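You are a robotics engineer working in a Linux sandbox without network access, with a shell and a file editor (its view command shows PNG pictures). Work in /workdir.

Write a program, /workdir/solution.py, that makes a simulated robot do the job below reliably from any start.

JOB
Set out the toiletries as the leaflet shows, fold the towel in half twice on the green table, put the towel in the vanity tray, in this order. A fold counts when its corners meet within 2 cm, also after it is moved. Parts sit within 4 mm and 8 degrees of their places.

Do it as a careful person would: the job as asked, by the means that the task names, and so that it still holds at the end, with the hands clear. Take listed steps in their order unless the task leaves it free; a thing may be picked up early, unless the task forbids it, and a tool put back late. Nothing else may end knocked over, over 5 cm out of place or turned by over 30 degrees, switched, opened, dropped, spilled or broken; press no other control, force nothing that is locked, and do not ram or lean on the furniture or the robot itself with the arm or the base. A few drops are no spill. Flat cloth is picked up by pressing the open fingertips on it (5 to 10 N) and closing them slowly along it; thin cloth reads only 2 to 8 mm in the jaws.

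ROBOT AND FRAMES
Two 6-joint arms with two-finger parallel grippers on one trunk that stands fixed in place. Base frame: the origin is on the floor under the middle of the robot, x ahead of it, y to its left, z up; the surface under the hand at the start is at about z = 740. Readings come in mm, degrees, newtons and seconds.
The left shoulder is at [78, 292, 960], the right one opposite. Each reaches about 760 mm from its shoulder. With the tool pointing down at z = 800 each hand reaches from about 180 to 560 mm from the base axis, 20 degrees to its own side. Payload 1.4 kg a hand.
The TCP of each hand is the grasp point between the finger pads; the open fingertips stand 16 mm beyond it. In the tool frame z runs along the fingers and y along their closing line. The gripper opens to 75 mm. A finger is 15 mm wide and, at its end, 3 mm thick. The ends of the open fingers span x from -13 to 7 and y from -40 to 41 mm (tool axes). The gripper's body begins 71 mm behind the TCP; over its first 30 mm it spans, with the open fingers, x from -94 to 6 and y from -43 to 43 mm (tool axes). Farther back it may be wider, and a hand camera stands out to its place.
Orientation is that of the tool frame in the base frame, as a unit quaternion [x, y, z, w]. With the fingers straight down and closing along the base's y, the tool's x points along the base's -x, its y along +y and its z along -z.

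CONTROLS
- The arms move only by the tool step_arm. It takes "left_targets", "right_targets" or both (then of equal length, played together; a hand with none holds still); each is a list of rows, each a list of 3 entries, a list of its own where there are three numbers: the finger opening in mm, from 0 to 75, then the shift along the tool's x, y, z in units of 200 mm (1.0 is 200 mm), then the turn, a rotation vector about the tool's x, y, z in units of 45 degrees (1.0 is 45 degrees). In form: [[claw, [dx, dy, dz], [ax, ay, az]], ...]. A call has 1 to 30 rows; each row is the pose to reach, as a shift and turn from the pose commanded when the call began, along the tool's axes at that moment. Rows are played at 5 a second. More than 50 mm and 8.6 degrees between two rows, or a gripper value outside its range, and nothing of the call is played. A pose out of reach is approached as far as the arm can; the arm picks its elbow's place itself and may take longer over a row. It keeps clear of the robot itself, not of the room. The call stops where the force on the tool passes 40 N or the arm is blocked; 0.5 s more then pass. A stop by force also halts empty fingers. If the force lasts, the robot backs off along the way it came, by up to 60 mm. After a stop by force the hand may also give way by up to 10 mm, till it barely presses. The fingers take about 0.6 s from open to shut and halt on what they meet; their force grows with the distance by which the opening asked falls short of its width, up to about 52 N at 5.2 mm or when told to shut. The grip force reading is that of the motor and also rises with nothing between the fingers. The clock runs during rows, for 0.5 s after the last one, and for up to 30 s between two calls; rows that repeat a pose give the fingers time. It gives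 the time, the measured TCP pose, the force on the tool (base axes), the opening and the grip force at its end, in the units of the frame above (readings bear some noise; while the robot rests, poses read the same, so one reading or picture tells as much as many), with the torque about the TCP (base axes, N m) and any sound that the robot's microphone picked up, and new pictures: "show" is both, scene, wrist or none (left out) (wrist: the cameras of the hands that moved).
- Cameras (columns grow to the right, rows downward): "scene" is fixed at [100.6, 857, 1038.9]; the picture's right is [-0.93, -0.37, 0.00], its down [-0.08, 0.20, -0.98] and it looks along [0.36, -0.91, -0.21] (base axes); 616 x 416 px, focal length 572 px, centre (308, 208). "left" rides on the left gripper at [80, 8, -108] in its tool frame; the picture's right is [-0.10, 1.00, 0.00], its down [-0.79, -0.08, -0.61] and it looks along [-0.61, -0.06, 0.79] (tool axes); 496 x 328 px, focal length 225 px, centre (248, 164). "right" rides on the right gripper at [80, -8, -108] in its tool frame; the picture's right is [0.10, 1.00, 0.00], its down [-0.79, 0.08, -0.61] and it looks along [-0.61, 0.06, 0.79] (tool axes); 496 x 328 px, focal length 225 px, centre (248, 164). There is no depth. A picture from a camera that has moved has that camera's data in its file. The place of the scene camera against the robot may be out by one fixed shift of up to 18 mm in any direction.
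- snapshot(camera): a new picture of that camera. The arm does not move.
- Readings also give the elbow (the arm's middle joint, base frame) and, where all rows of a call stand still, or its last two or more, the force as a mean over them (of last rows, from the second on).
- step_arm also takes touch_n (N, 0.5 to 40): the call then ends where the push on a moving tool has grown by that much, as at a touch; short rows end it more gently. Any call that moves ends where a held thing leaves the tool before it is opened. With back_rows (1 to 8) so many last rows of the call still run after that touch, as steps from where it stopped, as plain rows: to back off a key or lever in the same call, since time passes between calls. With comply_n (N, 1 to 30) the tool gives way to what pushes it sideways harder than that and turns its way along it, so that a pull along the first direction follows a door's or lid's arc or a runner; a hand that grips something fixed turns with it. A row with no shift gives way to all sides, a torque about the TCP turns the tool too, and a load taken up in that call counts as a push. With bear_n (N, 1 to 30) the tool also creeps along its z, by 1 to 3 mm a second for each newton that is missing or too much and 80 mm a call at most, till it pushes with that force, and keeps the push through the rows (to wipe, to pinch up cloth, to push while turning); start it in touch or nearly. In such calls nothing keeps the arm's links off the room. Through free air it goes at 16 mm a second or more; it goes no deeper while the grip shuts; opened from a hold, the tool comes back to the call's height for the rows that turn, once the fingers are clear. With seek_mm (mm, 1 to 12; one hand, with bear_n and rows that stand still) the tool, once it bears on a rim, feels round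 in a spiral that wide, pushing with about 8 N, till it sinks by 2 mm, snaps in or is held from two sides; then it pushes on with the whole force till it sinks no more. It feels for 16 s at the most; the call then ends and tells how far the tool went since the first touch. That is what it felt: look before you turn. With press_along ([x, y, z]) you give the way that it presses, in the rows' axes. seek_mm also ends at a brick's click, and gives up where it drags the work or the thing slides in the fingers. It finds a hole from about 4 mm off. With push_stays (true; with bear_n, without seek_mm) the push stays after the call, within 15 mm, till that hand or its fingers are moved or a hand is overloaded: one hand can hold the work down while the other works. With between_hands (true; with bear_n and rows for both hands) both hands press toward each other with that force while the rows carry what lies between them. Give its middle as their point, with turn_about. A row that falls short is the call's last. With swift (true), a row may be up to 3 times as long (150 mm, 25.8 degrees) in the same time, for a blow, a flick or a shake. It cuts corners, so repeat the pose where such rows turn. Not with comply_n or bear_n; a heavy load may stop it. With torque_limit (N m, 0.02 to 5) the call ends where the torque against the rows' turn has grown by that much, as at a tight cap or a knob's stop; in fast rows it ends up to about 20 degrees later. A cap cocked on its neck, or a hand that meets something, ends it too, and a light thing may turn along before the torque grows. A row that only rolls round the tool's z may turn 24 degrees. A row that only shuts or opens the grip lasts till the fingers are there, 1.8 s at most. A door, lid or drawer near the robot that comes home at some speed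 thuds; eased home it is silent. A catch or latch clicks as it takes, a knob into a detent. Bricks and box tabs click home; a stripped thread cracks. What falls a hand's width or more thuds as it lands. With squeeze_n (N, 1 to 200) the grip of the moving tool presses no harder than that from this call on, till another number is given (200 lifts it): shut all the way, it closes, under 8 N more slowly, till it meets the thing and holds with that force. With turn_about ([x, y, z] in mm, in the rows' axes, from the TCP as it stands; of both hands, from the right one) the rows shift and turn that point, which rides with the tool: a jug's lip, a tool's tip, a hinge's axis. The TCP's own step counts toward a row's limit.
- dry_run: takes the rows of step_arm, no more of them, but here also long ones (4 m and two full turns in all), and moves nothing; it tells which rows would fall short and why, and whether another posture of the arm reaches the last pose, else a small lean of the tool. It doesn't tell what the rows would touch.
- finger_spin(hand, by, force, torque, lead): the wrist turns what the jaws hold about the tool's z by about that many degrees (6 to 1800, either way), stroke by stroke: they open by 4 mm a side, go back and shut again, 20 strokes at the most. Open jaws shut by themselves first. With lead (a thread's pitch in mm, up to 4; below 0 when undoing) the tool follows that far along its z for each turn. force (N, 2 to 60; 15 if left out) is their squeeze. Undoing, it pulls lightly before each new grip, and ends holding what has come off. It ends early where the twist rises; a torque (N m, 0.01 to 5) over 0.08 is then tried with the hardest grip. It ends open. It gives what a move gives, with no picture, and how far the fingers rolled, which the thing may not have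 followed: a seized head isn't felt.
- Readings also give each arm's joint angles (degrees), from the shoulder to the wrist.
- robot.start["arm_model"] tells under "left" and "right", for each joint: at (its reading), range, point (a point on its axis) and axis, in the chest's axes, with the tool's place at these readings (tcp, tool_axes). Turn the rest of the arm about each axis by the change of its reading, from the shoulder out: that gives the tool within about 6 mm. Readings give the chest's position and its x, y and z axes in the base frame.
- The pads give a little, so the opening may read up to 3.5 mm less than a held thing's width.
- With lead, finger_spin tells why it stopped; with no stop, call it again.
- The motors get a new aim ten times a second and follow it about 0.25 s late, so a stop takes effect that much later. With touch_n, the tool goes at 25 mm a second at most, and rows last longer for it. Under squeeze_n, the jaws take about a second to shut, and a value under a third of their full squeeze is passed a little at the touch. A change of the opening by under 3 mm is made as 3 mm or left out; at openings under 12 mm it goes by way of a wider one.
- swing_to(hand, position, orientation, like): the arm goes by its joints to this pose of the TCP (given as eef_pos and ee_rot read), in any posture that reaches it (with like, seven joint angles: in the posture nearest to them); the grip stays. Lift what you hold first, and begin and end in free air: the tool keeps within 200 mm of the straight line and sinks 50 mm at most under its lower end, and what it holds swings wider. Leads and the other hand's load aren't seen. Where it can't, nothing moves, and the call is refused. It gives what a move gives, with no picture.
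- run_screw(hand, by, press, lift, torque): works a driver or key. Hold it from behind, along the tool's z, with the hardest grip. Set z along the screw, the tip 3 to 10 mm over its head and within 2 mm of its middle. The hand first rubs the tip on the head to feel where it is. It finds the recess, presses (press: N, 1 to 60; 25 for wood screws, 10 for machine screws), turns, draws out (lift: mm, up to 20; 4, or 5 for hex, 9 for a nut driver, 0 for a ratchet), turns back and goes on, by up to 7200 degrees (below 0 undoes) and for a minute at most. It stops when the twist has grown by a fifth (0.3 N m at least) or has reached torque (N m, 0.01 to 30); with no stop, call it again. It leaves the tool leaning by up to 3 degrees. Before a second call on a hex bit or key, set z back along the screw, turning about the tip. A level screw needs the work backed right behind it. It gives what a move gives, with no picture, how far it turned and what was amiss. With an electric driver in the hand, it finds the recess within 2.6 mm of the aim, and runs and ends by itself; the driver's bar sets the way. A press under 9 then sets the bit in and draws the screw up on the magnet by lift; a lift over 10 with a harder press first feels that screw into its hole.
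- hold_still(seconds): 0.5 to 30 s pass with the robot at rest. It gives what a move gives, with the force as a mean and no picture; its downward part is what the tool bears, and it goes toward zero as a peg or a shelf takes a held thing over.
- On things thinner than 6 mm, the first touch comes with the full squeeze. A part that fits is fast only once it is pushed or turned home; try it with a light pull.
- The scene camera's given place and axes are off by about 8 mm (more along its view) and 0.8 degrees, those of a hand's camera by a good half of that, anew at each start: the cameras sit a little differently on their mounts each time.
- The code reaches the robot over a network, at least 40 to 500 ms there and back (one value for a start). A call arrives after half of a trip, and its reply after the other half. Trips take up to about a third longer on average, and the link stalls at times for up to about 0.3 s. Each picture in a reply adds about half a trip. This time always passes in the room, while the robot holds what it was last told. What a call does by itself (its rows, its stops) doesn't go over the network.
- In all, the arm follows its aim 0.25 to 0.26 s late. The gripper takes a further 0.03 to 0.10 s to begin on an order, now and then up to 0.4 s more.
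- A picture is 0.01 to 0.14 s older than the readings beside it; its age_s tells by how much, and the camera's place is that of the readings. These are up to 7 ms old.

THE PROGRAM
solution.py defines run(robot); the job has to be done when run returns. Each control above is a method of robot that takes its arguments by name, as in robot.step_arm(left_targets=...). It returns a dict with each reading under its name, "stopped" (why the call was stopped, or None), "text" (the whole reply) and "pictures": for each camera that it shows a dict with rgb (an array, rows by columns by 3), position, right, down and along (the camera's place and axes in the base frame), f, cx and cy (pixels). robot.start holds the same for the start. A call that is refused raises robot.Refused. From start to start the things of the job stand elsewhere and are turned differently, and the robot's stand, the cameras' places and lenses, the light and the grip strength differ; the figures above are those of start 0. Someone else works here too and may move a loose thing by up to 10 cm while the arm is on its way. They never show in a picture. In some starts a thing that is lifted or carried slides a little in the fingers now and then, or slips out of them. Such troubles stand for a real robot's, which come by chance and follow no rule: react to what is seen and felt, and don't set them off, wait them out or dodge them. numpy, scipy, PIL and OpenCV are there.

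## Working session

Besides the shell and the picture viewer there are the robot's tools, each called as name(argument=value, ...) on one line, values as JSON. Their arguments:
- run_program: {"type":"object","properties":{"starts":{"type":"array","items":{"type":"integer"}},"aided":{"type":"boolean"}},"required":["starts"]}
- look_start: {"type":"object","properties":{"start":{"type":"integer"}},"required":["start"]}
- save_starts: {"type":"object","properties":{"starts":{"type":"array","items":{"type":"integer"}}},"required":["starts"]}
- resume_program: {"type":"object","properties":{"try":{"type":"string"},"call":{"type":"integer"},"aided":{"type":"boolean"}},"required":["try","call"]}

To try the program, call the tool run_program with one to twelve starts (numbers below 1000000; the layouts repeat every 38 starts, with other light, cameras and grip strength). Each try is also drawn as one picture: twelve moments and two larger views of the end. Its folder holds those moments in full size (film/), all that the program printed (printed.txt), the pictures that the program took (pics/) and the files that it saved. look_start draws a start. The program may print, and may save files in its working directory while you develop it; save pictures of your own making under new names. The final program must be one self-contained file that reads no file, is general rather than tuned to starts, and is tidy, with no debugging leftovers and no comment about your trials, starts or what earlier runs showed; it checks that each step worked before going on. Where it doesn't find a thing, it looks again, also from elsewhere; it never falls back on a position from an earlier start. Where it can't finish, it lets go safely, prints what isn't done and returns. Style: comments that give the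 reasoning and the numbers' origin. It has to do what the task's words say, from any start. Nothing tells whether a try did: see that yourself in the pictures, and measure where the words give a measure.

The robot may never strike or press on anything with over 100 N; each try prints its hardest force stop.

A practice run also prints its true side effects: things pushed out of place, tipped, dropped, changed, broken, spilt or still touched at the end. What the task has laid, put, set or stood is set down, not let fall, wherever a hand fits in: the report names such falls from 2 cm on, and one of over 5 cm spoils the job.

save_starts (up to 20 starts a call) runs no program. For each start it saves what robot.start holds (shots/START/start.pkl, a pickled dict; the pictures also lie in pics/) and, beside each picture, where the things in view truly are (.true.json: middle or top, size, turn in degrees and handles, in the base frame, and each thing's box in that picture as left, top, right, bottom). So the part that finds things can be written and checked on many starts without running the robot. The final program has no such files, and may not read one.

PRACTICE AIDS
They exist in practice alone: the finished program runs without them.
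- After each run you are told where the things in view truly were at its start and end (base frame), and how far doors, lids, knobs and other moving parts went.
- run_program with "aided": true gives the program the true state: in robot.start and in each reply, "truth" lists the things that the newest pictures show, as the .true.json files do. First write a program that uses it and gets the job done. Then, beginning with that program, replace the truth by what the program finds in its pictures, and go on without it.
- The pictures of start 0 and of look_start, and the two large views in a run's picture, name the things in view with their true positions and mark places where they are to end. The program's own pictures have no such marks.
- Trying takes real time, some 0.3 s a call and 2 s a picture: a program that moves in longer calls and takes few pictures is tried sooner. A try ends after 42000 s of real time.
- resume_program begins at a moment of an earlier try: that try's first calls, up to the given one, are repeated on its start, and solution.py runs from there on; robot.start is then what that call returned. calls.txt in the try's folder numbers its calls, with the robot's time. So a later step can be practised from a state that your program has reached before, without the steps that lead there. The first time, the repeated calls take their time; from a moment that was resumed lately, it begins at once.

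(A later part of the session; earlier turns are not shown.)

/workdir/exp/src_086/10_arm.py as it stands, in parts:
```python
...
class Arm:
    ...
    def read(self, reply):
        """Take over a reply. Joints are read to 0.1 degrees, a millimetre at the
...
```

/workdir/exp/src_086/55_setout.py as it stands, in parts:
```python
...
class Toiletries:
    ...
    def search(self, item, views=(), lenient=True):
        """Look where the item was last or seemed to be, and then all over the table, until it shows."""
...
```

```bash
cd /workdir && tail -75 runs/086_start1234/calls.txt | tr '\n' ';'; python3 - <<'E'
from PIL import Image
W=Image.new('RGB',(2*992,2*656))
for i,n in enumerate(['528_left','566_left','572_right','583_right']):
    W.paste(Image.open(f'runs/086_start1234/pics/{n}.png').convert('RGB').resize((992,656),Image.LANCZOS),((i%2)*992,(i//2)*656))
W.resize((1500,992)).save('/tmp/m1234b.png')
E
sed -n 1,152p src/10_arm.py; sed -n 182,322p src/10_arm.py
```

```text
472 702.5 s snapshot;473 709.1 s step_arm;474 710.3 s step_arm;475 711.3 s hold_still;476 711.4 s snapshot;477 714.9 s step_arm;478 716.0 s hold_still;479 716.0 s snapshot;480 717.8 s step_arm;481 721.5 s step_arm;482 722.7 s step_arm;483 723.9 s step_arm;484 726.0 s step_arm;485 727.1 s hold_still;486 727.2 s snapshot;487 729.2 s step_arm;488 730.3 s hold_still;489 730.3 s snapshot;490 733.3 s step_arm;491 735.3 s step_arm;492 736.3 s hold_still;493 736.4 s snapshot;494 741.5 s step_arm;495 742.6 s hold_still;496 742.6 s snapshot;497 749.4 s step_arm;498 751.1 s step_arm;499 752.2 s hold_still;500 752.2 s snapshot;501 755.8 s step_arm;502 757.8 s step_arm;503 762.1 s step_arm;504 763.7 s step_arm;505 764.9 s step_arm;506 766.3 s step_arm;507 768.1 s step_arm;508 769.1 s hold_still;509 769.2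 s snapshot;510 774.4 s step_arm;511 775.4 s hold_still;512 775.5 s snapshot;513 782.2 s step_arm;514 785.0 s step_arm;515 786.1 s hold_still;516 786.3 s snapshot;517 793.0 s step_arm;518 797.9 s step_arm;519 799.0 s step_arm;520 800.1 s hold_still;521 800.1 s snapshot;522 802.8 s step_arm;523 804.3 s step_arm;524 809.1 s step_arm;525 815.7 s step_arm;526 817.7 s step_arm;527 819.3 s step_arm;528 820.2 s step_arm;529 821.4 s step_arm;530 823.2 s step_arm;531 824.2 s hold_still;532 824.5 s snapshot;533 828.6 s step_arm;534 829.6 s hold_still;535 829.7 s snapshot;536 836.4 s step_arm;537 837.3 s step_arm;538 838.4 s hold_still;539 838.5 s snapshot;540 842.3 s step_arm;541 843.3 s hold_still;542 843.4 s snapshot;543 845.5 s step_arm;544 846.5 s hold_still;545 846.6 s snapshot;546 849.8 s step_arm;# ---------------------------------------------------------------- the arms

# A joint trails its command by this much, as friction holds it against its soft drive.
DRAG = np.array([0.26, 0.72, 0.55, 0.48, 0.38, 0.33])
# The drives' stiffness, N mm per degree.
STIFFNESS = np.array([1300.0, 1300.0, 1300.0, 250.0, 250.0, 250.0])
# Half the play between motor and link. Gravity takes it up in the three pitch joints.
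PLAY = np.array([0.12, 0.0, 0.0, 0.0, 0.08, 0.0])
# Hand drawn in before its own shoulder, fingers down, high over the table.
PARKED = np.array([0.0, 2.0, 98.0, 80.0, 90.0, 0.0])
# What the arm's controller keeps the hand out of: the column under its shoulder, the plate that both
# columns stand on (its upper front corner), and the other upper arm (a radius about that shoulder).
COLUMN_RADIUS, COLUMN_TOP, PLINTH, UPPER_ARM = 70.0, 960.0, np.array([163.0, 425.0, 858.0]), 55.0
# The corners of the open fingertips that stand highest in a hand picture (tool axes).
TIP_MARKS = np.array([[7.0, -39.25, 14.0], [7.0, 39.25, 14.0]])


class Arm:
    """Kinematics of one arm, as read and as calibrated, and its present state."""

    def __init__(self, name, start):
        model, picture = start["arm_model"][name], start["pictures"][name]
        chest, axes = np.array(start["chest position"]), np.array(start["chest axes"])
        self.name = name
        self.joints = [i for i, axis in enumerate(model["axis"]) if np.any(axis)]
        self.q0 = np.array(model["at"])[self.joints]
        self.low, self.high = np.array(model["range"])[self.joints].T
        self.points = np.array(model["point"])[self.joints] @ axes + chest
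        self.axes = unit(np.array(model["axis"])[self.joints] @ axes)
        self.p0 = np.array(model["tcp"]) @ axes + chest
        self.R0 = turn(turn_of((np.array(model["tool_axes"]) @ axes).T))
        self.eye = self.R0.T @ (picture["position"] - self.p0)
        self.eye_axes = self.R0.T @ camera_axes(picture)
        self.base = self.points[0]
        # Joint offsets (6), shift of the whole arm (3), the camera's turn (3) and shift (3) on its mount.
        self.errors = np.zeros(15)
        self.q = self.q0.copy()
        self.command = self.q0.copy()
        self.slack = np.zeros(6)
        self.gap = self.opening = OPEN  # as asked and as read
        self.force = np.zeros(3)  #dbg
        self.white = table_colour(picture["rgb"])

    def chain(self, q):
        """TCP, tool axes, joint points and joint axes for rows of joint angles."""
        q = np.atleast_2d(q)
        R, t, points, axes = np.tile(np.eye(3), (len(q), 1, 1)), 0.0, [], []
        for i in range(6):
            points.append(R @ self.points[i] + t)
            axes.append(R @ self.axes[i])
            R = R @ turn(np.outer(q[:, i] - self.q0[i], self.axes[i]))
            t = points[i] - R @ self.points[i]
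        return R @ self.p0 + t, R @ self.R0, np.stack(points, 1), np.stack(axes, 1)

    def jacobian(self, q):
        """Shift of the TCP and turn of the tool per degree of each joint."""
        p, _, points, axes = self.chain(q)
        return np.concatenate([np.radians(np.cross(axes, p[:, None] - points)), axes], 2).transpose(0, 2, 1)

    def lean(self, q, way=-UP):
        """What to add to the commands for each newton that the hand is to press this way."""
        return np.degrees(way @ self.jacobian(q)[:, :3]) / STIFFNESS

    def give(self):
        """How far the hand yields to each newton from below."""
        return -self.jacobian(self.q)[0, 2] @ self.lean(self.q)[0]

    def pose(self, q=None):
        """Where the hand truly is at these motor angles (by default, now)."""
        q = self.q + self.slack if q is None else q
        links = q + self.errors[:6]
        links[..., 1] += 0.25 * np.sin(np.radians(q[..., 1]))  # the arm bends as it leans out
        p, R = self.chain(links)[:2]
        p = p + self.errors[6:9]
        return (p, R) if q.ndim > 1 else (p[0], R[0])

    def mount(self):
        """The camera's true place and axes in the tool frame."""
        return self.eye + self.errors[12:], turn(self.errors[9:12]) @ self.eye_axes

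    def camera(self, p, R):
        eye, axes = self.mount()
        return p + R @ eye, R @ axes

    def solve(self, p, R, seed=None, margin=2.0):
        """Motor angles that truly bring the hand to the poses, and whether they do."""
        single = np.ndim(p) == 1 and np.ndim(R) == 2
        n = max(len(np.atleast_2d(p)), R.size // 9)
        p, R = np.broadcast_to(p, (n, 3)), np.broadcast_to(R, (n, 3, 3))
        if seed is None:
            seed = np.tile([0.0, 25.0, 80.0, 50.0, 90.0, 0.0], (n, 1))
            azimuth = bearing(p + R @ [-44.0, 0.0, -167.0] - self.base)  # of the wrist's middle
            seed[:, 0] = self.axes[0, 2] * azimuth
            seed[:, 5] = self.axes[0, 2] * wrap(azimuth + 90 - bearing(R[:, :, 1]))
        q, miss = self.converge(np.broadcast_to(seed, (n, 6)), p, R, 3.0, margin)
        reached = miss < 0.5
        if not reached.all():  # then the place matters more than the tilt
            q[~reached] = self.converge(q[~reached], p[~reached], R[~reached], 0.3, margin)[0]
        reached &= self.elbow_room(q) > 2 * margin
        return (q[0], reached[0]) if single else (q, reached)

    def elbow_room(self, q):
        """For rows of angles, how far the hand stays from the robot's own body."""
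        (p, R), balls = self.chain(q)[:2], hand_balls(60.0)
        centres = p[:, None] + balls[:, :3] @ R.transpose(0, 2, 1)
        column = norm(at(centres - self.base, np.maximum(centres[..., 2] - COLUMN_TOP, 0))) - COLUMN_RADIUS
        plinth = norm(np.maximum(np.maximum(centres, centres * [1, -1, 1]) - PLINTH, 0))
        other = norm((centres * [1, -1, 1] - self.base)[..., :2]) - UPPER_ARM
        return (np.minimum.reduce([column, plinth, other]) - balls[:, 3]).min(1)

    def converge(self, q, p, R, mm_per_degree, margin):
        """Damped Newton steps within the joints' ranges. Returns the angles and what they miss by."""
        weight = np.repeat([1, mm_per_degree], 3)
        low, high = self.low + margin, self.high - margin
        low[2] = 20 + margin  # the elbow is straight at 14 degrees
        for _ in range(14):
            now_p, now_R = self.pose(q)
            miss = np.c_[p - now_p, turn_of(R @ now_R.transpose(0, 2, 1))] * weight
            if np.abs(miss).max() < 0.01:
                break
            J = self.jacobian(q + self.errors[:6]) * weight[:, None]
            for _ in range(2):  # the second time without the joints that push against their stops
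                Jt = J.transpose(0, 2, 1)
                step = np.linalg.solve(Jt @ J + 0.02 * np.eye(6), Jt @ miss[..., None])[..., 0]
                J = J * ~(((q <= low) & (step < 0)) | ((q >= high) & (step > 0)))[:, None]
            q = np.clip(q + step / np.maximum(1, np.abs(step).max(1, keepdims=True) / 25), low, high)
        return np.array(q), norm(miss)

    def read(self, reply):
        """Take over a reply. Joints are read to 0.1 degrees, a millimetre at the
        hand; the finer reading of the TCP sharpens them."""
        q = np.array(reply[self.name + "_joint angles"])[self.joints]
        J = self.jacobian(q)[0, :3]
        miss = reply[self.name + "_eef_pos"] - self.chain(q)[0][0]
        self.follow(q + np.linalg.solve(J.T @ J + 10 * np.eye(6), J.T @ miss))
        self.opening = reply[self.name + "_finger_gap"]
        self.force = np.array(reply[self.name + "_wrist_force"])  #dbg

    def follow(self, q):
        self.slack = np.clip(self.slack - (q - self.q), -PLAY, PLAY)
        self.q = q


def hand_balls(gap):
    """Balls (x, y, z, radius in tool axes) that fill out the fingers, the gripper and its camera."""
    finger = [(0, 2, 10, 6), (0, 4, -5, 7), (-14, 4, -5, 7), (-3, 7, -24, 11), (-26, 7, -24, 11),
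              (-8, 11, -50, 16), (-40, 10, -52, 16), (-78, 8, -62, 16)]
    balls = [(x, side * (gap / 2 + y), z, r) for x, y, z, r in finger for side in (-1, 1)]
    balls += [(x, y, -84, 22) for x in (-16, -44, -74) for y in (-24, 24)]
    balls += [(-44, 0, -130, 38), (-44, 0, -185, 38), (-100, 0, -185, 48),
              (10, 0, -120, 10), (35, 0, -120, 10), (60, 0, -120, 10), (88, 0, -118, 17)]
    return np.array(balls, float)
    @staticmethod
    def chain_pose(arm):
        p, R = arm.chain(arm.q)[:2]
        return p[0], R[0]

    def play(self, tracks, **options):
        """Send rows of commanded joint angles and openings, {arm: (angles, gaps)}."""
        tracks, before = split_long_rows(tracks), {arm: arm.gap for arm in tracks}
        while all(len(gaps) for _, gaps in tracks.values()):
            rows, count = {}, 30
            for arm, (angles, gaps) in tracks.items():
                p, R = arm.chain(np.r_[[arm.command], angles[:count]])[:2]
                shifts, turns = (p[1:] - p[0]) @ R[0] / 200, turn_of(R[0].T @ R[1:]) / 45
                rows[arm] = [[float(np.clip(gap, 0, OPEN)), shift.tolist(), turned.tolist()]
                             for gap, shift, turned in zip(gaps, shifts, turns)]
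                # Far from the call's first pose, a small turn is a long step of the rotation vector.
                count = min([len(turns), *np.flatnonzero(norm(np.diff(turns, axis=0)) > 8.4 / 45) + 1])
            reply = self.call("step_arm", **{arm.name + "_targets": rows[arm][:count] for arm in rows}, **options)
            for arm, (angles, gaps) in tracks.items():
                arm.command, arm.gap = angles[count - 1], rows[arm][count - 1][0]
                tracks[arm] = angles[count:], gaps[count:]
            if reply["stopped"]:
                note("STOPPED", reply["stopped"])  #dbg
                for arm in tracks:
                    self.anchor(arm)
                    if before[arm] > 0:  # the fingers have halted too
                        arm.gap = arm.opening
                raise (Slipped if "left the tool" in reply["stopped"] else Failure)(reply["stopped"])
            if "hand out of reach" in reply["text"]:  # that ends the call for both hands
                short = max(norm(arm.pose(arm.command)[0] - arm.pose()[0]) for arm in tracks)
                for arm in tracks:
                    self.anchor(arm)
                if short > 15:
                    raise Failure("an arm did not get to its goal")

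    def track(self, tracks, press=0.0, way=-UP, **options):
        """Lead the joints along rows of angles, commanding each ahead by its drag and by what it takes to press (N)."""
        commands = {}
        for arm, (angles, gaps) in tracks.items():
            lead, leads = np.clip(arm.command - arm.q, -DRAG, DRAG), []
            for q in angles:
                lead = np.clip(lead + 12 * (q - arm.q), -DRAG, DRAG)
                leads.append(lead)
                arm.follow(q)
            commands[arm] = (angles + leads + press * arm.lean(angles, way), gaps)
        self.play(commands, **options)

    def move_all(self, paths, speed=150.0, **options):
        """Move hands together in straight lines through {arm: [(p, R) or (p, R, gap), ...]}."""
        knots, spans = {}, 1e-3
        for arm, path in paths.items():
            p, R = (np.array([now] + [knot[i] for knot in path]) for i, now in enumerate(arm.pose()))
            gaps = [arm.gap]
            for knot in path:
                gaps.append(knot[2] if len(knot) > 2 else gaps[-1])
            turns = turn_of(R[1:] @ R[:-1].transpose(0, 2, 1))
            knots[arm] = p, R, turns, gaps
            spans = np.maximum(spans, np.maximum(norm(np.diff(p, axis=0)) / speed, norm(turns) / 30))
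        share = timing(spans)
        leg = np.minimum(share.astype(int), len(spans) - 1)
        part = (share - leg)[:, None]
        tracks = {}
        for arm, (p, R, turns, gaps) in knots.items():
            angles = arm.solve(p[leg] + part * (p[leg + 1] - p[leg]), turn(part * turns[leg]) @ R[leg], arm.q)[0]
            if norm(arm.pose(angles)[0] - p[leg] - part * (p[leg + 1] - p[leg])).max() > 2: note("unreached rows", arm.name, norm(arm.pose(angles)[0] - p[leg] - part * (p[leg + 1] - p[leg])).max(), p[-1])  #dbg
            tracks[arm] = angles, np.interp(share, np.arange(len(gaps)), gaps)
        self.track(tracks, **options)

    def move(self, arm, *path, **options):
        self.move_all({arm: path}, **options)

    def swing(self, goals, speed=190.0):
        """Move by the joints to {arm: angles}, or through rows of them. That stays in reach all the way."""
        stops, spans = {arm: np.vstack([arm.q, q]) for arm, q in goals.items()}, 1e-3
        for arm, q in stops.items():
            p, R = arm.pose(between(q, np.linspace(0, len(q) - 1, 10 * len(q) - 9)))
            steps = np.maximum(norm(np.diff(p, axis=0)) / speed, norm(turn_of(R[1:] @ R[:-1].transpose(0, 2, 1))) / 32)
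            spans = np.maximum(spans, 10 * steps.reshape(-1, 10).max(1))
        self.track({arm: (between(q, timing(spans)), arm.gap) for arm, q in stops.items()})

    def nudge(self, arm, tip, goal):
        """A small step of a point of the tool toward a goal. Any joint that turns back sticks and then jumps, so
        only the shoulder and the wrist are used: on the way down they keep their direction."""
        (p, R), J, fine = arm.pose(), arm.jacobian(arm.q)[0], [1, 3, 4]
        step, lead = np.zeros(6), arm.command - arm.q
        step[fine] = np.linalg.solve((J[:3] + np.radians(np.cross(J[3:].T, R @ tip)).T)[:, fine], goal - p - R @ tip)
        pull = np.sign(step) * np.clip(np.sign(step) * lead, 0.7 * DRAG, 1.3 * DRAG)
        lead = np.where(np.abs(step) > 0.09, step + pull, np.clip(lead, -0.5 * DRAG, 0.5 * DRAG))
        self.play({arm: ((arm.q + lead)[None], arm.gap)})
        p, R = arm.pose()
        return p + R @ tip

    def lower(self, arm, tip, goal):
        """Let a point of the tool down to a goal, in steps so short that the soft arm presses with 3 N at most.
        Returns where the point has got to."""
        step = np.clip(2.5 * arm.give(), 4, 9)
        halts, point = 0, arm.pose()[0] + arm.pose()[1] @ tip
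        while halts < 2 and point[2] > goal[2] + 0.5:
            before, point = point, self.nudge(arm, tip, at(goal, max(point[2] - step, goal[2] - 2.5)))
            halts += point[2] > before[2] - 1.2
            note("    lower", point - goal)  #dbg
        return point

    def grip(self, arm, gap, rows=1, press=0.0, **options):
        """Work the fingers, over that many rows, with the arm at rest or first made to press down (N)."""
        gaps = np.r_[[arm.gap] * (2 if press else 0), np.linspace(arm.gap, gap, rows + 1)[1:]]
        leans = np.outer(np.linspace(0.7, 1, len(gaps)), press * arm.lean(arm.q))
        self.play({arm: (arm.command + leans, gaps)}, **options)

    def lift_hands(self):
        for arm in self.arms:
            p, R = arm.pose()
            if p[2] < TABLE_Z + 90:
                with suppress(Failure):  # then it has risen as far as it can
                    self.move(arm, (at(p, TABLE_Z + 130), R), speed=100)

    def look(self, arm):
        self.call("hold_still", seconds=0.5)  # a picture is older than its pose, so the arm must be at rest
        return View(arm, self.robot.snapshot(camera=arm.name)["pictures"][arm.name])


def split_long_rows(tracks):
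    """Put in rows wherever a step would come near the limit of 50 mm and 8.6 degrees."""
    rows, parts = {}, 1
    for arm, (angles, gaps) in tracks.items():
        rows[arm] = np.c_[np.r_[[arm.command], angles], np.r_[arm.gap, np.broadcast_to(gaps, len(angles))]]
        p, R = arm.chain(rows[arm][:, :6])[:2]
        sizes = np.maximum(norm(np.diff(p, axis=0)) / 48, norm(turn_of(R[1:] @ R[:-1].transpose(0, 2, 1))) / 7.6)
        parts = np.maximum(parts, np.ceil(sizes).astype(int))
    for arm, r in rows.items():
        rows[arm] = np.concatenate([np.linspace(a, b, n + 1)[1:] for a, b, n in zip(r, r[1:], parts)])
    return {arm: (r[:, :6], r[:, 6]) for arm, r in rows.items()}


def timing(spans):
    """How far along legs of these durations (s) each row is, easing in and out over two rows."""
    ends = np.r_[0, np.cumsum(spans)]
    steps = np.convolve(np.ones(int(np.ceil(5 * ends[-1]))), [1, 2, 1])
    return np.interp(np.cumsum(steps) / steps.sum() * ends[-1], ends, np.arange(len(ends)))
```

View /tmp/m1234b.png

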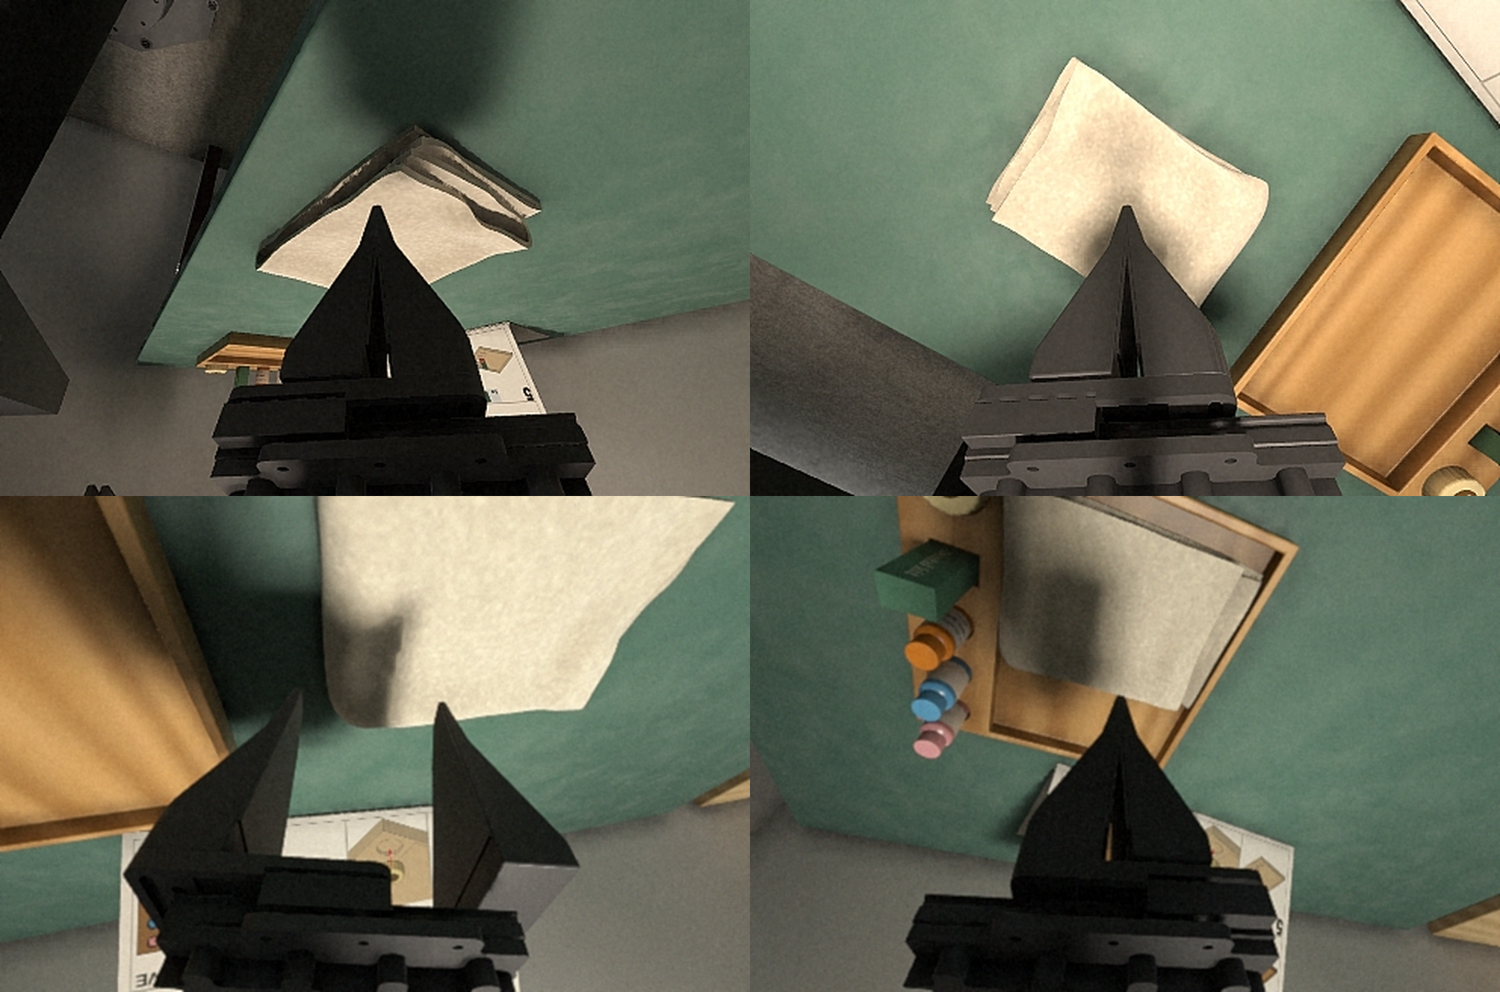

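```bash
cd /workdir && md5sum solution.py exp/final_086.txt && cat > solution.py <<'E'
def run(robot):
    print("gaps", robot.start["left_finger_gap"], robot.start["right_finger_gap"], robot.start["right_eef_pos"])
    for camera in ("scene", "left", "right"):
        for t in robot.snapshot(camera=camera).get("truth") or []:
            if t["name"] == "towel":
                print(t["own_corners"], t["centre"], t["top_z"])
                return
E
```

```text
d01cb31842ea0184d435cb4ccdc87860  solution.py
d01cb31842ea0184d435cb4ccdc87860  exp/final_086.txt
```

resume_program(try="086_start1234", call=479, aided=true)

```text
start 1234: the program ran to its end; ended at 716 s after 1 calls; force stops 0; side effects: none; picture: runs/087_start1234/film.png
truly, at the start (base frame, mm): lotion bottle middle [430.0, 13.0, 779.0], turned 128.0 degrees; mouthwash bottle middle [344.0, -117.0, 779.0], turned 152.0 degrees; bath gel bottle middle [405.0, -411.0, 779.0], turned -161.0 degrees; dental kit middle [360.0, -515.0, 785.0], turned 126.0 degrees; wrapped soap middle [334.0, -284.0, 750.0], turned 35.0 degrees; towel middle [524.0, 189.0, 762.0], its own corners [[513.0, 224.0, 743.0], [621.0, 156.0, 743.0], [572.0, 96.0, 769.0], [410.0, 230.0, 743.0]], 28% lying open; green table top [630.0, 70.0, 740.0], turned -90.0 degrees; vanity tray top [520.0, -191.0, 746.0], turned -90.0 degrees; vanity tray middle [520.0, -225.0, 752.0], turned -90.0 degrees
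truly, at the end (base frame, mm): lotion bottle middle [629.0, -329.0, 787.0], turned 82.0 degrees; mouthwash bottle middle [581.0, -328.0, 787.0], turned 120.0 degrees; bath gel bottle middle [529.0, -328.0, 787.0], turned -136.0 degrees; dental kit middle [480.0, -329.0, 793.0], turned 91.0 degrees; wrapped soap middle [421.0, -329.0, 768.0], turned -12.0 degrees; towel middle [397.0, 349.0, 752.0], its own corners [[339.0, 448.0, 743.0], [335.0, 439.0, 766.0], [338.0, 444.0, 758.0], [340.0, 451.0, 754.0]], 26% lying open; green table top [630.0, 70.0, 740.0], turned -90.0 degrees; vanity tray top [520.0, -191.0, 746.0], turned -90.0 degrees; vanity tray middle [520.0, -225.0, 752.0], turned -90.0 degrees
gaps 0.0 42.6 [263.5, -417.4, 999.2]
[[339.0, 448.0, 743.0], [335.0, 439.0, 766.0], [338.0, 444.0, 758.0], [340.0, 451.0, 754.0]] [397.0, 349.0, 752.0] 774.0
```

resume_program(try="086_start1234", call=521, aided=true)

```text
start 1234: the program ran to its end; ended at 800 s after 1 calls; force stops 0; side effects: none; picture: runs/088_start1234/film.png
truly, at the start (base frame, mm): lotion bottle middle [430.0, 13.0, 779.0], turned 128.0 degrees; mouthwash bottle middle [344.0, -117.0, 779.0], turned 152.0 degrees; bath gel bottle middle [405.0, -411.0, 779.0], turned -161.0 degrees; dental kit middle [360.0, -515.0, 785.0], turned 126.0 degrees; wrapped soap middle [334.0, -284.0, 750.0], turned 35.0 degrees; towel middle [524.0, 189.0, 762.0], its own corners [[513.0, 224.0, 743.0], [621.0, 156.0, 743.0], [572.0, 96.0, 769.0], [410.0, 230.0, 743.0]], 28% lying open; green table top [630.0, 70.0, 740.0], turned -90.0 degrees; vanity tray top [520.0, -191.0, 746.0], turned -90.0 degrees; vanity tray middle [520.0, -225.0, 752.0], turned -90.0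 degrees
truly, at the end (base frame, mm): lotion bottle middle [629.0, -329.0, 787.0], turned 82.0 degrees; mouthwash bottle middle [581.0, -328.0, 787.0], turned 120.0 degrees; bath gel bottle middle [529.0, -328.0, 787.0], turned -136.0 degrees; dental kit middle [480.0, -329.0, 793.0], turned 91.0 degrees; wrapped soap middle [421.0, -329.0, 768.0], turned -12.0 degrees; towel middle [483.0, 83.0, 752.0], its own corners [[419.0, 179.0, 743.0], [415.0, 168.0, 766.0], [419.0, 175.0, 757.0], [420.0, 182.0, 754.0]], 27% lying open; green table top [630.0, 70.0, 740.0], turned -90.0 degrees; vanity tray top [520.0, -191.0, 746.0], turned -90.0 degrees; vanity tray middle [520.0, -225.0, 752.0], turned -90.0 degrees; leaflet middle [821.0, -14.0, 873.0], turned -99.0 degrees
gaps 0.0 58.0 [477.1, -8.5, 824.8]
[[419.0, 179.0, 743.0], [415.0, 168.0, 766.0], [419.0, 175.0, 757.0], [420.0, 182.0, 754.0]] [483.0, 83.0, 752.0] 775.0
```

resume_program(try="086_start1234", call=524, aided=true)

```text
start 1234: the program ran to its end; ended at 809 s after 1 calls; force stops 0; side effects: van towel is still touched; picture: runs/089_start1234/film.png
truly, at the start (base frame, mm): lotion bottle middle [430.0, 13.0, 779.0], turned 128.0 degrees; mouthwash bottle middle [344.0, -117.0, 779.0], turned 152.0 degrees; bath gel bottle middle [405.0, -411.0, 779.0], turned -161.0 degrees; dental kit middle [360.0, -515.0, 785.0], turned 126.0 degrees; wrapped soap middle [334.0, -284.0, 750.0], turned 35.0 degrees; towel middle [524.0, 189.0, 762.0], its own corners [[513.0, 224.0, 743.0], [621.0, 156.0, 743.0], [572.0, 96.0, 769.0], [410.0, 230.0, 743.0]], 28% lying open; green table top [630.0, 70.0, 740.0], turned -90.0 degrees; vanity tray top [520.0, -191.0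, 746.0], turned -90.0 degrees; vanity tray middle [520.0, -225.0, 752.0], turned -90.0 degrees
truly, at the end (base frame, mm): lotion bottle middle [629.0, -329.0, 787.0], turned 82.0 degrees; mouthwash bottle middle [581.0, -328.0, 787.0], turned 120.0 degrees; dental kit middle [480.0, -329.0, 793.0], turned 91.0 degrees; wrapped soap middle [421.0, -329.0, 768.0], turned -12.0 degrees; towel middle [483.0, 84.0, 753.0], its own corners [[419.0, 178.0, 743.0], [415.0, 166.0, 766.0], [419.0, 172.0, 757.0], [421.0, 181.0, 754.0]], 25% lying open; green table top [630.0, 70.0, 740.0], turned -90.0 degrees; vanity tray middle [520.0, -225.0, 752.0], turned -90.0 degrees; leaflet middle [821.0, -14.0, 873.0], turned -99.0 degrees
gaps 0.0 10.1 [480.3, 12.8, 768.0]
[[419.0, 178.0, 743.0], [415.0, 166.0, 766.0], [419.0, 172.0, 757.0], [421.0, 181.0, 754.0]] [483.0, 84.0, 753.0] 775.0
```

resume_program(try="086_start1234", call=525, aided=true)

```text
start 1234: the program ran to its end; ended at 816 s after 1 calls; force stops 0; side effects: van towel is still touched; picture: runs/090_start1234/film.png
truly, at the start (base frame, mm): lotion bottle middle [430.0, 13.0, 779.0], turned 128.0 degrees; mouthwash bottle middle [344.0, -117.0, 779.0], turned 152.0 degrees; bath gel bottle middle [405.0, -411.0, 779.0], turned -161.0 degrees; dental kit middle [360.0, -515.0, 785.0], turned 126.0 degrees; wrapped soap middle [334.0, -284.0, 750.0], turned 35.0 degrees; towel middle [524.0, 189.0, 762.0], its own corners [[513.0, 224.0, 743.0], [621.0, 156.0, 743.0], [572.0, 96.0, 769.0], [410.0, 230.0, 743.0]], 28% lying open; green table top [630.0, 70.0, 740.0], turned -90.0 degrees; vanity tray top [520.0, -191.0, 746.0], turned -90.0 degrees; vanity tray middle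 [520.0, -225.0, 752.0], turned -90.0 degrees
truly, at the end (base frame, mm): lotion bottle middle [629.0, -329.0, 787.0], turned 82.0 degrees; mouthwash bottle middle [581.0, -328.0, 787.0], turned 120.0 degrees; bath gel bottle middle [529.0, -328.0, 787.0], turned -136.0 degrees; dental kit middle [480.0, -329.0, 793.0], turned 91.0 degrees; wrapped soap middle [421.0, -329.0, 768.0], turned -12.0 degrees; towel middle [480.0, -192.0, 764.0], its own corners [[410.0, -94.0, 754.0], [407.0, -118.0, 772.0], [414.0, -111.0, 763.0], [413.0, -97.0, 765.0]], 24% lying open; green table top [630.0, 70.0, 740.0], turned -90.0 degrees; vanity tray top [520.0, -191.0, 746.0], turned -90.0 degrees; vanity tray middle [520.0, -225.0, 752.0], turned -90.0 degrees; leaflet middle [821.0, -14.0, 873.0], turned -99.0 degrees
gaps 0.0 10.1 [481.7, -256.3, 794.9]
[[410.0, -94.0, 754.0], [407.0, -118.0, 772.0], [414.0, -111.0, 763.0], [413.0, -97.0, 765.0]] [480.0, -192.0, 764.0] 803.0
```

```bash
cd /workdir && cp solution.py exp/probe.txt && cp exp/final_086.txt solution.py && md5sum solution.py && cat > an24.py <<'E'
"""shift of the layers between STAGED and STOWED against the pinch's readings"""
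import sys,re,glob,numpy as np
for run in sys.argv[1:]:
  for d in sorted(glob.glob(f'runs/{run}_start*')):
    try: T=open(d+'/notes.txt').read()
    except OSError: continue
    m=re.search(r'STAGED .*?size (\d+) (\d+) top ([\d.]+).*?(\[\[.*?\]\]) D (\d+)(.*?)STOWED mid \[(.*?)\].*?size (\d+) (\d+) top ([\d.]+) z0 (\d+) (\[\[.*?\]\]) D (\d+)',T,re.S)
    if not m: continue
    A,B=(np.array([[0,0,0]]+eval(m[i]),float) for i in (4,12)); z=np.argsort(A[:,2]); A,B=A[z]-A[z[0]],B[z]-B[z[0]]
    p=re.findall(r'pinch (\w+) \[(.*?)\] gap ([\d.]+) .*pitch (\S+) felt (\S+)',m[6])
    print(d[5:],'shift',(B-A)[1:,0].astype(int),'D',m[5],'->',m[13],'size',m[1],m[8],'top',m[3],'mid',m[7],'z0',m[11],p)
E
python3 an24.py 07[2-7] 079 08[0-5] | cut -c1-230
```

```text
d01cb31842ea0184d435cb4ccdc87860  solution.py
072_start1049 shift [-4 -6 -5] D 15 -> 12 size 198 191 top 771.00 mid -34.  33. z0 9 [('right', '-1.78  1.73  0.93', '8.30', '5', '1.35')]
072_start1050 shift [-2 -3 -2] D 9 -> 8 size 195 194 top 776.00 mid -43.  36. z0 8 [('right', ' 0.27 -2.48  3.13', '7.80', '30', '4.87')]
072_start1051 shift [-3 -4 -4] D 17 -> 14 size 194 192 top 776.00 mid -42.  28. z0 9 [('right', '-0.02 -0.39  3.64', '8.00', '5', '1.73')]
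072_start1052 shift [-4 -4 -2] D 17 -> 15 size 193 190 top 773.00 mid -38.  25. z0 9 [('right', '-1.07  0.11  2.87', '8.10', '0', '-0.14')]
072_start1053 shift [ -4  -6 -10] D 12 -> 17 size 188 184 top 776.00 mid -44.  28. z0 11 [('right', ' 1.69 -1.53  0.68', '8.10', '30', '2.68')]
072_start1054 shift [-4 -6 -4] D 15 -> 13 size 195 192 top 782.00 mid -38.  35. z0 8 [('right', '-3.    3.19 -1.41', '8.10', '5', '0.12')]
072_start1055 shift [-4 -7 -6] D 14 -> 13 size 196 194 top 774.00 mid -45.  30. z0 8 [('right', ' 1.68 -3.47  3.94', '8.70', '35', '4.12')]
072_start1056 shift [-5 -7 -5] D 17 -> 11 size 196 194 top 775.00 mid -38.  35. z0 11 [('right', '-0.71  1.27  0.87', '8.40', '5', '1.77')]
072_start1057 shift [-2 -5 -3] D 16 -> 12 size 196 189 top 769.00 mid -47.  33. z0 9 [('right', '-2.02  1.93 -0.34', '8.60', '25', '2.70')]
072_start1058 shift [ 1 -3 -1] D 17 -> 14 size 199 192 top 771.00 mid -42.  25. z0 11 [('right', ' 2.34 -2.7   6.03', '8.60', '25', '2.49')]
072_start1059 shift [-1 -4  1] D 11 -> 7 size 196 193 top 778.00 mid -36.  37. z0 19 [('right', '-2.16  2.42 -2.37', '8.00', '10', '0.92')]
072_start1061 shift [-1 -5 -2] D 13 -> 10 size 198 191 top 777.00 mid -46.  27. z0 9 [('right', ' 2.29 -3.6   6.94', '7.80', '30', '4.73')]
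073_start1062 shift [-2 -6 -5] D 18 -> 17 size 199 195 top 777.00 mid -42.  32. z0 9 [('right', ' 0.71 -2.17  3.97', '7.40', '45', '6.13')]
073_start1063 shift [-2 -6 -2] D 15 -> 12 size 195 193 top 773.00 mid -40.  36. z0 20 [('right', '0.01 0.93 0.6 ', '8.40', '25', '3.07')]
073_start1064 shift [-4 -7 -7] D 10 -> 11 size 194 191 top 773.00 mid -43.  33. z0 9 [('right', ' 1.14 -2.38  1.46', '8.20', '25', '1.67')]
073_start1066 shift [-2 -3 -2] D 12 -> 15 size 184 181 top 781.00 mid -45.  29. z0 9 [('right', '-3.44  1.24 -0.03', '8.10', '0', '0.80')]
073_start1067 shift [-4 -4 -5] D 11 -> 12 size 195 192 top 778.00 mid -44.  31. z0 8 [('right', ' 0.73 -2.29  4.89', '8.00', '30', '3.49')]
073_start1068 shift [ 0  0 -3] D 7 -> 10 size 191 189 top 780.00 mid -41.  25. z0 9 [('right', ' 0.81 -0.61  4.99', '8.60', '20', '3.05')]
073_start1069 shift [ 0 -4 -5] D 15 -> 17 size 197 189 top 774.00 mid -52.  29. z0 33 [('right', ' 2.42 -4.55  5.3 ', '7.30', '35', '4.24')]
073_start1070 shift [-3 -7 -5] D 16 -> 14 size 197 194 top 772.00 mid -48.  28. z0 9 [('right', ' 3.74 -4.16  5.74', '8.40', '30', '4.44')]
073_start1071 shift [-3 -6 -4] D 17 -> 13 size 197 196 top 772.00 mid -42.  33. z0 9 [('right', ' 0.03 -1.54  3.06', '8.50', '30', '4.38')]
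073_start1072 shift [-6 -5 -4] D 16 -> 18 size 196 189 top 779.00 mid -34.  24. z0 9 [('right', '0.37 2.29 3.05', '8.60', '35', '5.57')]
073_start1073 shift [1 1 2] D 9 -> 10 size 194 193 top 783.00 mid -40.  31. z0 9 [('right', '-1.59  1.31  1.8 ', '8.40', '0', '1.16')]
074_start1065 shift [-4 -7 -7] D 16 -> 17 size 199 191 top 775.00 mid -42.  28. z0 9 [('right', '-1.31  0.73  2.93', '8.50', '40', '5.47')]
074_start1069 shift [-5 -9 -8] D 17 -> 13 size 197 194 top 774.00 mid -47.  32. z0 9 [('right', ' 3.01 -3.65  4.08', '7.60', '35', '4.15')]
074_start1074 shift [-2 -5 -3] D 14 -> 12 size 194 192 top 775.00 mid -41.  34. z0 9 [('right', '-0.01 -1.88  4.17', '7.80', '20', '4.02')]
074_start1075 shift [-4 -6 -6] D 15 -> 11 size 193 192 top 773.00 mid -39.  34. z0 27 [('right', '-0.27 -1.63  1.18', '8.40', '10', '2.07')]
074_start1076 shift [-1 -2  2] D 8 -> 7 size 193 191 top 777.00 mid -31.  38. z0 20 [('right', '-1.51  1.79 -2.09', '7.70', '0', '-0.16')]
074_start1077 shift [-2 -2  0] D 11 -> 11 size 194 193 top 778.00 mid -34.  36. z0 16 [('right', '-3.42  1.67 -0.76', '8.20', '15', '2.68')]
074_start1078 shift [4 0 0] D 24 -> 22 size 190 188 top 778.00 mid -38.  26. z0 9 [('right', ' 0.87 -1.41  5.51', '8.00', '10', '2.07')]
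074_start1079 shift [-4 -4 -2] D 13 -> 11 size 196 193 top 773.00 mid -44.  36. z0 9 [('right', '-0.71 -0.06  2.66', '8.00', '30', '5.06')]
074_start1080 shift [-3 -7 -5] D 12 -> 13 size 190 190 top 777.00 mid -37.  31. z0 10 [('right', '-2.44  1.13 -0.6 ', '8.90', '10', '1.75')]
074_start1081 shift [-1 -2 -4] D 12 -> 14 size 192 191 top 778.00 mid -33.  28. z0 8 [('right', '-1.52 -1.91  8.82', '7.70', '15', '4.97')]
074_start1082 shift [ 1 -1  0] D 11 -> 8 size 192 192 top 783.00 mid -41.  34. z0 9 [('right', '-1.76  0.75  0.16', '8.60', '10', '0.91')]
075_start1031 shift [-3 -5 -6] D 12 -> 7 size 191 191 top 778.00 mid -47.  33. z0 9 [('right', ' 1.07 -4.    2.57', '7.70', '35', '4.36')]
075_start1061 shift [-4 -7 -5] D 15 -> 13 size 199 195 top 774.00 mid -43.  31. z0 9 [('right', ' 1.1  -2.64  3.38', '8.70', '30', '4.64')]
075_start1065 shift [-3 -4 -5] D 16 -> 13 size 196 193 top 775.00 mid -45.  27. z0 9 [('right', ' 0.18 -1.47  4.92', '8.50', '40', '5.52')]
075_start1078 shift [-1 -4 -4] D 12 -> 11 size 196 194 top 775.00 mid -40.  29. z0 9 [('right', ' 0.78 -1.63  3.62', '8.30', '10', '2.40')]
075_start1081 shift [ 0 -4 -6] D 15 -> 21 size 192 183 top 780.00 mid -45.  30. z0 8 [('right', '-1.94 -1.26 -1.  ', '8.50', '15', '2.55')]
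075_start1083 shift [ 1 -3 -3] D 16 -> 19 size 188 192 top 778.00 mid -39.  22. z0 12 [('left', ' 1.4  -0.8  -3.05', '9.60', '0', '-0.71')]
075_start1084 shift [-3 -6 -3] D 18 -> 15 size 196 193 top 777.00 mid -38.  29. z0 9 [('right', '-0.94  0.14  2.7 ', '8.10', '5', '-0.36')]
075_start1085 shift [ 8 -1 -1] D 16 -> 13 size 192 191 top 779.00 mid -43.  30. z0 9 [('right', ' 0.94 -0.61  2.26', '8.10', '30', '2.50')]
075_start1086 shift [-3 -4 -4] D 25 -> 21 size 199 197 top 778.00 mid -43.  31. z0 9 [('right', '-2.12 -1.04  0.76', '9.00', '30', '4.10')]
075_start1087 shift [-4 -9 -7] D 10 -> 16 size 196 193 top 775.00 mid -30.  33. z0 27 [('right', '-2.19  2.3  -0.13', '8.60', '10', '1.56')]
075_start1088 shift [ -3  -2 -10] D 11 -> 18 size 194 191 top 777.00 mid -41.  33. z0 9 [('right', '-2.43 -1.87  3.21', '8.50', '25', '4.51')]
075_start1098 shift [-1 -2  0] D 15 -> 14 size 194 189 top 782.00 mid -33.  28. z0 9 [('left', '4.14 5.71 3.78', '8.40', '0', '0.49')]
076_start1060 shift [ 1 -4  2] D 18 -> 14 size 198 189 top 773.00 mid -35.  30. z0 13 [('left', '3.69 5.56 0.63', '8.50', '0', '-0.65')]
076_start1083 shift [ 1 -4  3] D 16 -> 10 size 198 192 top 772.00 mid -34.  31. z0 8 [('left', '2.05 1.85 2.63', '8.40', '0', '-0.67')]
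076_start1089 shift [-3 -2 -3] D 10 -> 11 size 195 191 top 771.00 mid -31.  31. z0 9 [('right', '-1.92  3.71  1.44', '8.20', '0', '1.07')]
076_start1090 shift [-2 -5 -3] D 13 -> 10 size 197 194 top 770.00 mid -38.  34. z0 11 [('right', '-1.99  2.68 -0.07', '8.20', '0', '0.13')]
076_start1091 shift [ 0 -3 -6] D 12 -> 15 size 197 189 top 777.00 mid -40.  24. z0 9 [('right', ' 2.59 -1.94  6.1 ', '7.80', '25', '3.87')]
076_start1092 shift [ 0 -3  0] D 17 -> 14 size 197 188 top 781.00 mid -33.  29. z0 9 [('right', '-2.21  4.3   3.44', '8.70', '5', '1.52')]
076_start1093 shift [ 0 -3 -5] D 10 -> 11 size 196 193 top 773.00 mid -44.  26. z0 10 [('right', ' 3.86 -3.24  4.86', '8.20', '35', '3.59')]
076_start1094 shift [ 0 -5 -4] D 16 -> 12 size 197 194 top 778.00 mid -37.  30. z0 10 [('right', '-0.83  1.17  2.58', '8.60', '5', '1.86')]
076_start1095 shift [-4 -4 -2] D 14 -> 12 size 195 191 top 777.00 mid -46.  29. z0 9 [('right', ' 3.04 -3.05  5.76', '8.00', '25', '3.23')]
076_start1096 shift [-3 -5 -3] D 13 -> 12 size 195 193 top 772.00 mid -44.  32. z0 10 [('right', ' 1.17 -4.39  2.52', '8.50', '25', '2.15')]
076_start1097 shift [-2 -5 -4] D 14 -> 12 size 194 192 top 779.00 mid -42.  29. z0 9 [('right', ' 0.15 -3.86  1.75', '8.70', '10', '0.83')]
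076_start1099 shift [-2 -1  0] D 17 -> 17 size 193 188 top 786.00 mid -38.  25. z0 21 [('right', '1.48 3.28 2.35', '8.80', '30', '3.43')]
077_start1100 shift [ -4  -7 -10] D 17 -> 20 size 197 193 top 775.00 mid -40.  28. z0 8 [('right', '-0.9  -0.66  3.56', '9.00', '45', '5.36')]
077_start1101 shift [-2 -1 -4] D 5 -> 7 size 194 190 top 777.00 mid -43.  27. z0 9 [('right', ' 3.46 -2.6   8.91', '7.80', '30', '5.31')]
077_start1102 shift [-1 -5 -5] D 14 -> 13 size 193 190 top 777.00 mid -43.  30. z0 9 [('right', ' 2.25 -3.42  3.41', '7.80', '25', '3.04')]
077_start1103 shift [-3 -3 -5] D 13 -> 15 size 197 192 top 782.00 mid -40.  29. z0 9 [('right', '-0.28  2.23  2.53', '8.80', '40', '5.73')]
077_start1104 shift [-6 -5 -6] D 10 -> 9 size 196 192 top 770.00 mid -32.  33. z0 15 [('right', '-2.68  1.73 -1.72', '8.20', '0', '0.28')]
077_start1105 shift [-2 -2 -4] D 8 -> 10 size 195 193 top 770.00 mid -44.  33. z0 9 [('right', ' 1.74 -3.47  3.15', '8.30', '30', '3.48')]
077_start1106 shift [-2 -6 -5] D 12 -> 11 size 197 193 top 772.00 mid -40.  30. z0 8 [('right', ' 3.53 -3.6   4.6 ', '8.10', '20', '2.69')]
077_start1107 shift [-2 -6 -4] D 17 -> 15 size 197 192 top 773.00 mid -44.  25. z0 8 [('right', ' 2.37 -3.65  6.22', '8.80', '35', '4.00')]
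077_start1108 shift [-3 -1  1] D 13 -> 11 size 197 190 top 771.00 mid -38.  27. z0 9 [('right', ' 7.33 -0.33  7.42', '7.70', '30', '3.47')]
077_start1109 shift [-2 -3  0] D 17 -> 13 size 197 191 top 774.00 mid -44.  26. z0 8 [('right', ' 3.82 -2.26  6.63', '8.00', '30', '4.00')]
077_start1121 shift [-1 -2  0] D 13 -> 11 size 193 187 top 776.00 mid -36.  19. z0 10 [('left', '-0.81 -0.28  1.38', '8.80', '0', '-0.37')]
085_start1212 shift [-3 -8 -6] D 13 -> 13 size 189 185 top 783.00 mid -36.  30. z0 8 [('left', '3.5  2.31 3.37', '8.30', '0', '-0.30')]
085_start1213 shift [-2 -3 -5] D 14 -> 16 size 197 193 top 774.00 mid -43.  24. z0 10 [('right', ' 2.79 -3.62  6.87', '7.60', '30', '4.67')]
085_start1214 shift [-2 -4 -3] D 12 -> 11 size 198 192 top 768.00 mid -43.  24. z0 9 [('right', ' 3.45 -5.04  7.49', '8.10', '45', '5.39')]
085_start1215 shift [-3 -2 -2] D 12 -> 12 size 195 191 top 774.00 mid -41.  26. z0 10 [('right', ' 3.97 -2.35  9.07', '8.20', '25', '4.66')]
085_start1216 shift [-3 -4 -3] D 16 -> 15 size 197 192 top 781.00 mid -35.  30. z0 9 [('right', '-2.19  1.25 -0.17', '8.20', '20', '1.82')]
085_start1217 shift [-5 -6 -5] D 13 -> 12 size 198 194 top 770.00 mid -42.  27. z0 9 [('right', ' 1.25 -1.86  5.77', '7.80', '40', '5.98')]
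085_start1218 shift [-2 -4 -2] D 11 -> 12 size 193 185 top 780.00 mid -32.  29. z0 12 [('right', '-0.82  6.7   1.18', '8.30', '0', '0.37')]
085_start1219 shift [-3 -4 -4] D 16 -> 16 size 198 194 top 779.00 mid -40.  26. z0 9 [('right', ' 4.68 -1.11  7.8 ', '8.20', '30', '4.17')]
085_start1220 shift [-1 -1 -1] D 13 -> 13 size 197 192 top 774.00 mid -41.  27. z0 9 [('right', ' 1.4  -2.26  4.19', '8.80', '20', '1.84')]
085_start1221 shift [-5 -3 -6] D 12 -> 14 size 196 189 top 776.00 mid -36.  25. z0 9 [('right', '2.53 1.42 5.58', '8.10', '30', '3.49')]
085_start1222 shift [ 0 -1 -1] D 13 -> 14 size 195 190 top 780.00 mid -38.  28. z0 9 [('right', ' 0.47 -2.76  4.5 ', '8.70', '30', '4.57')]
085_start1235 shift [-2  1 -1] D 12 -> 13 size 194 191 top 775.00 mid -34.  33. z0 9 [('left', '-0.64  0.66 -1.34', '8.40', '0', '-0.30')]
```

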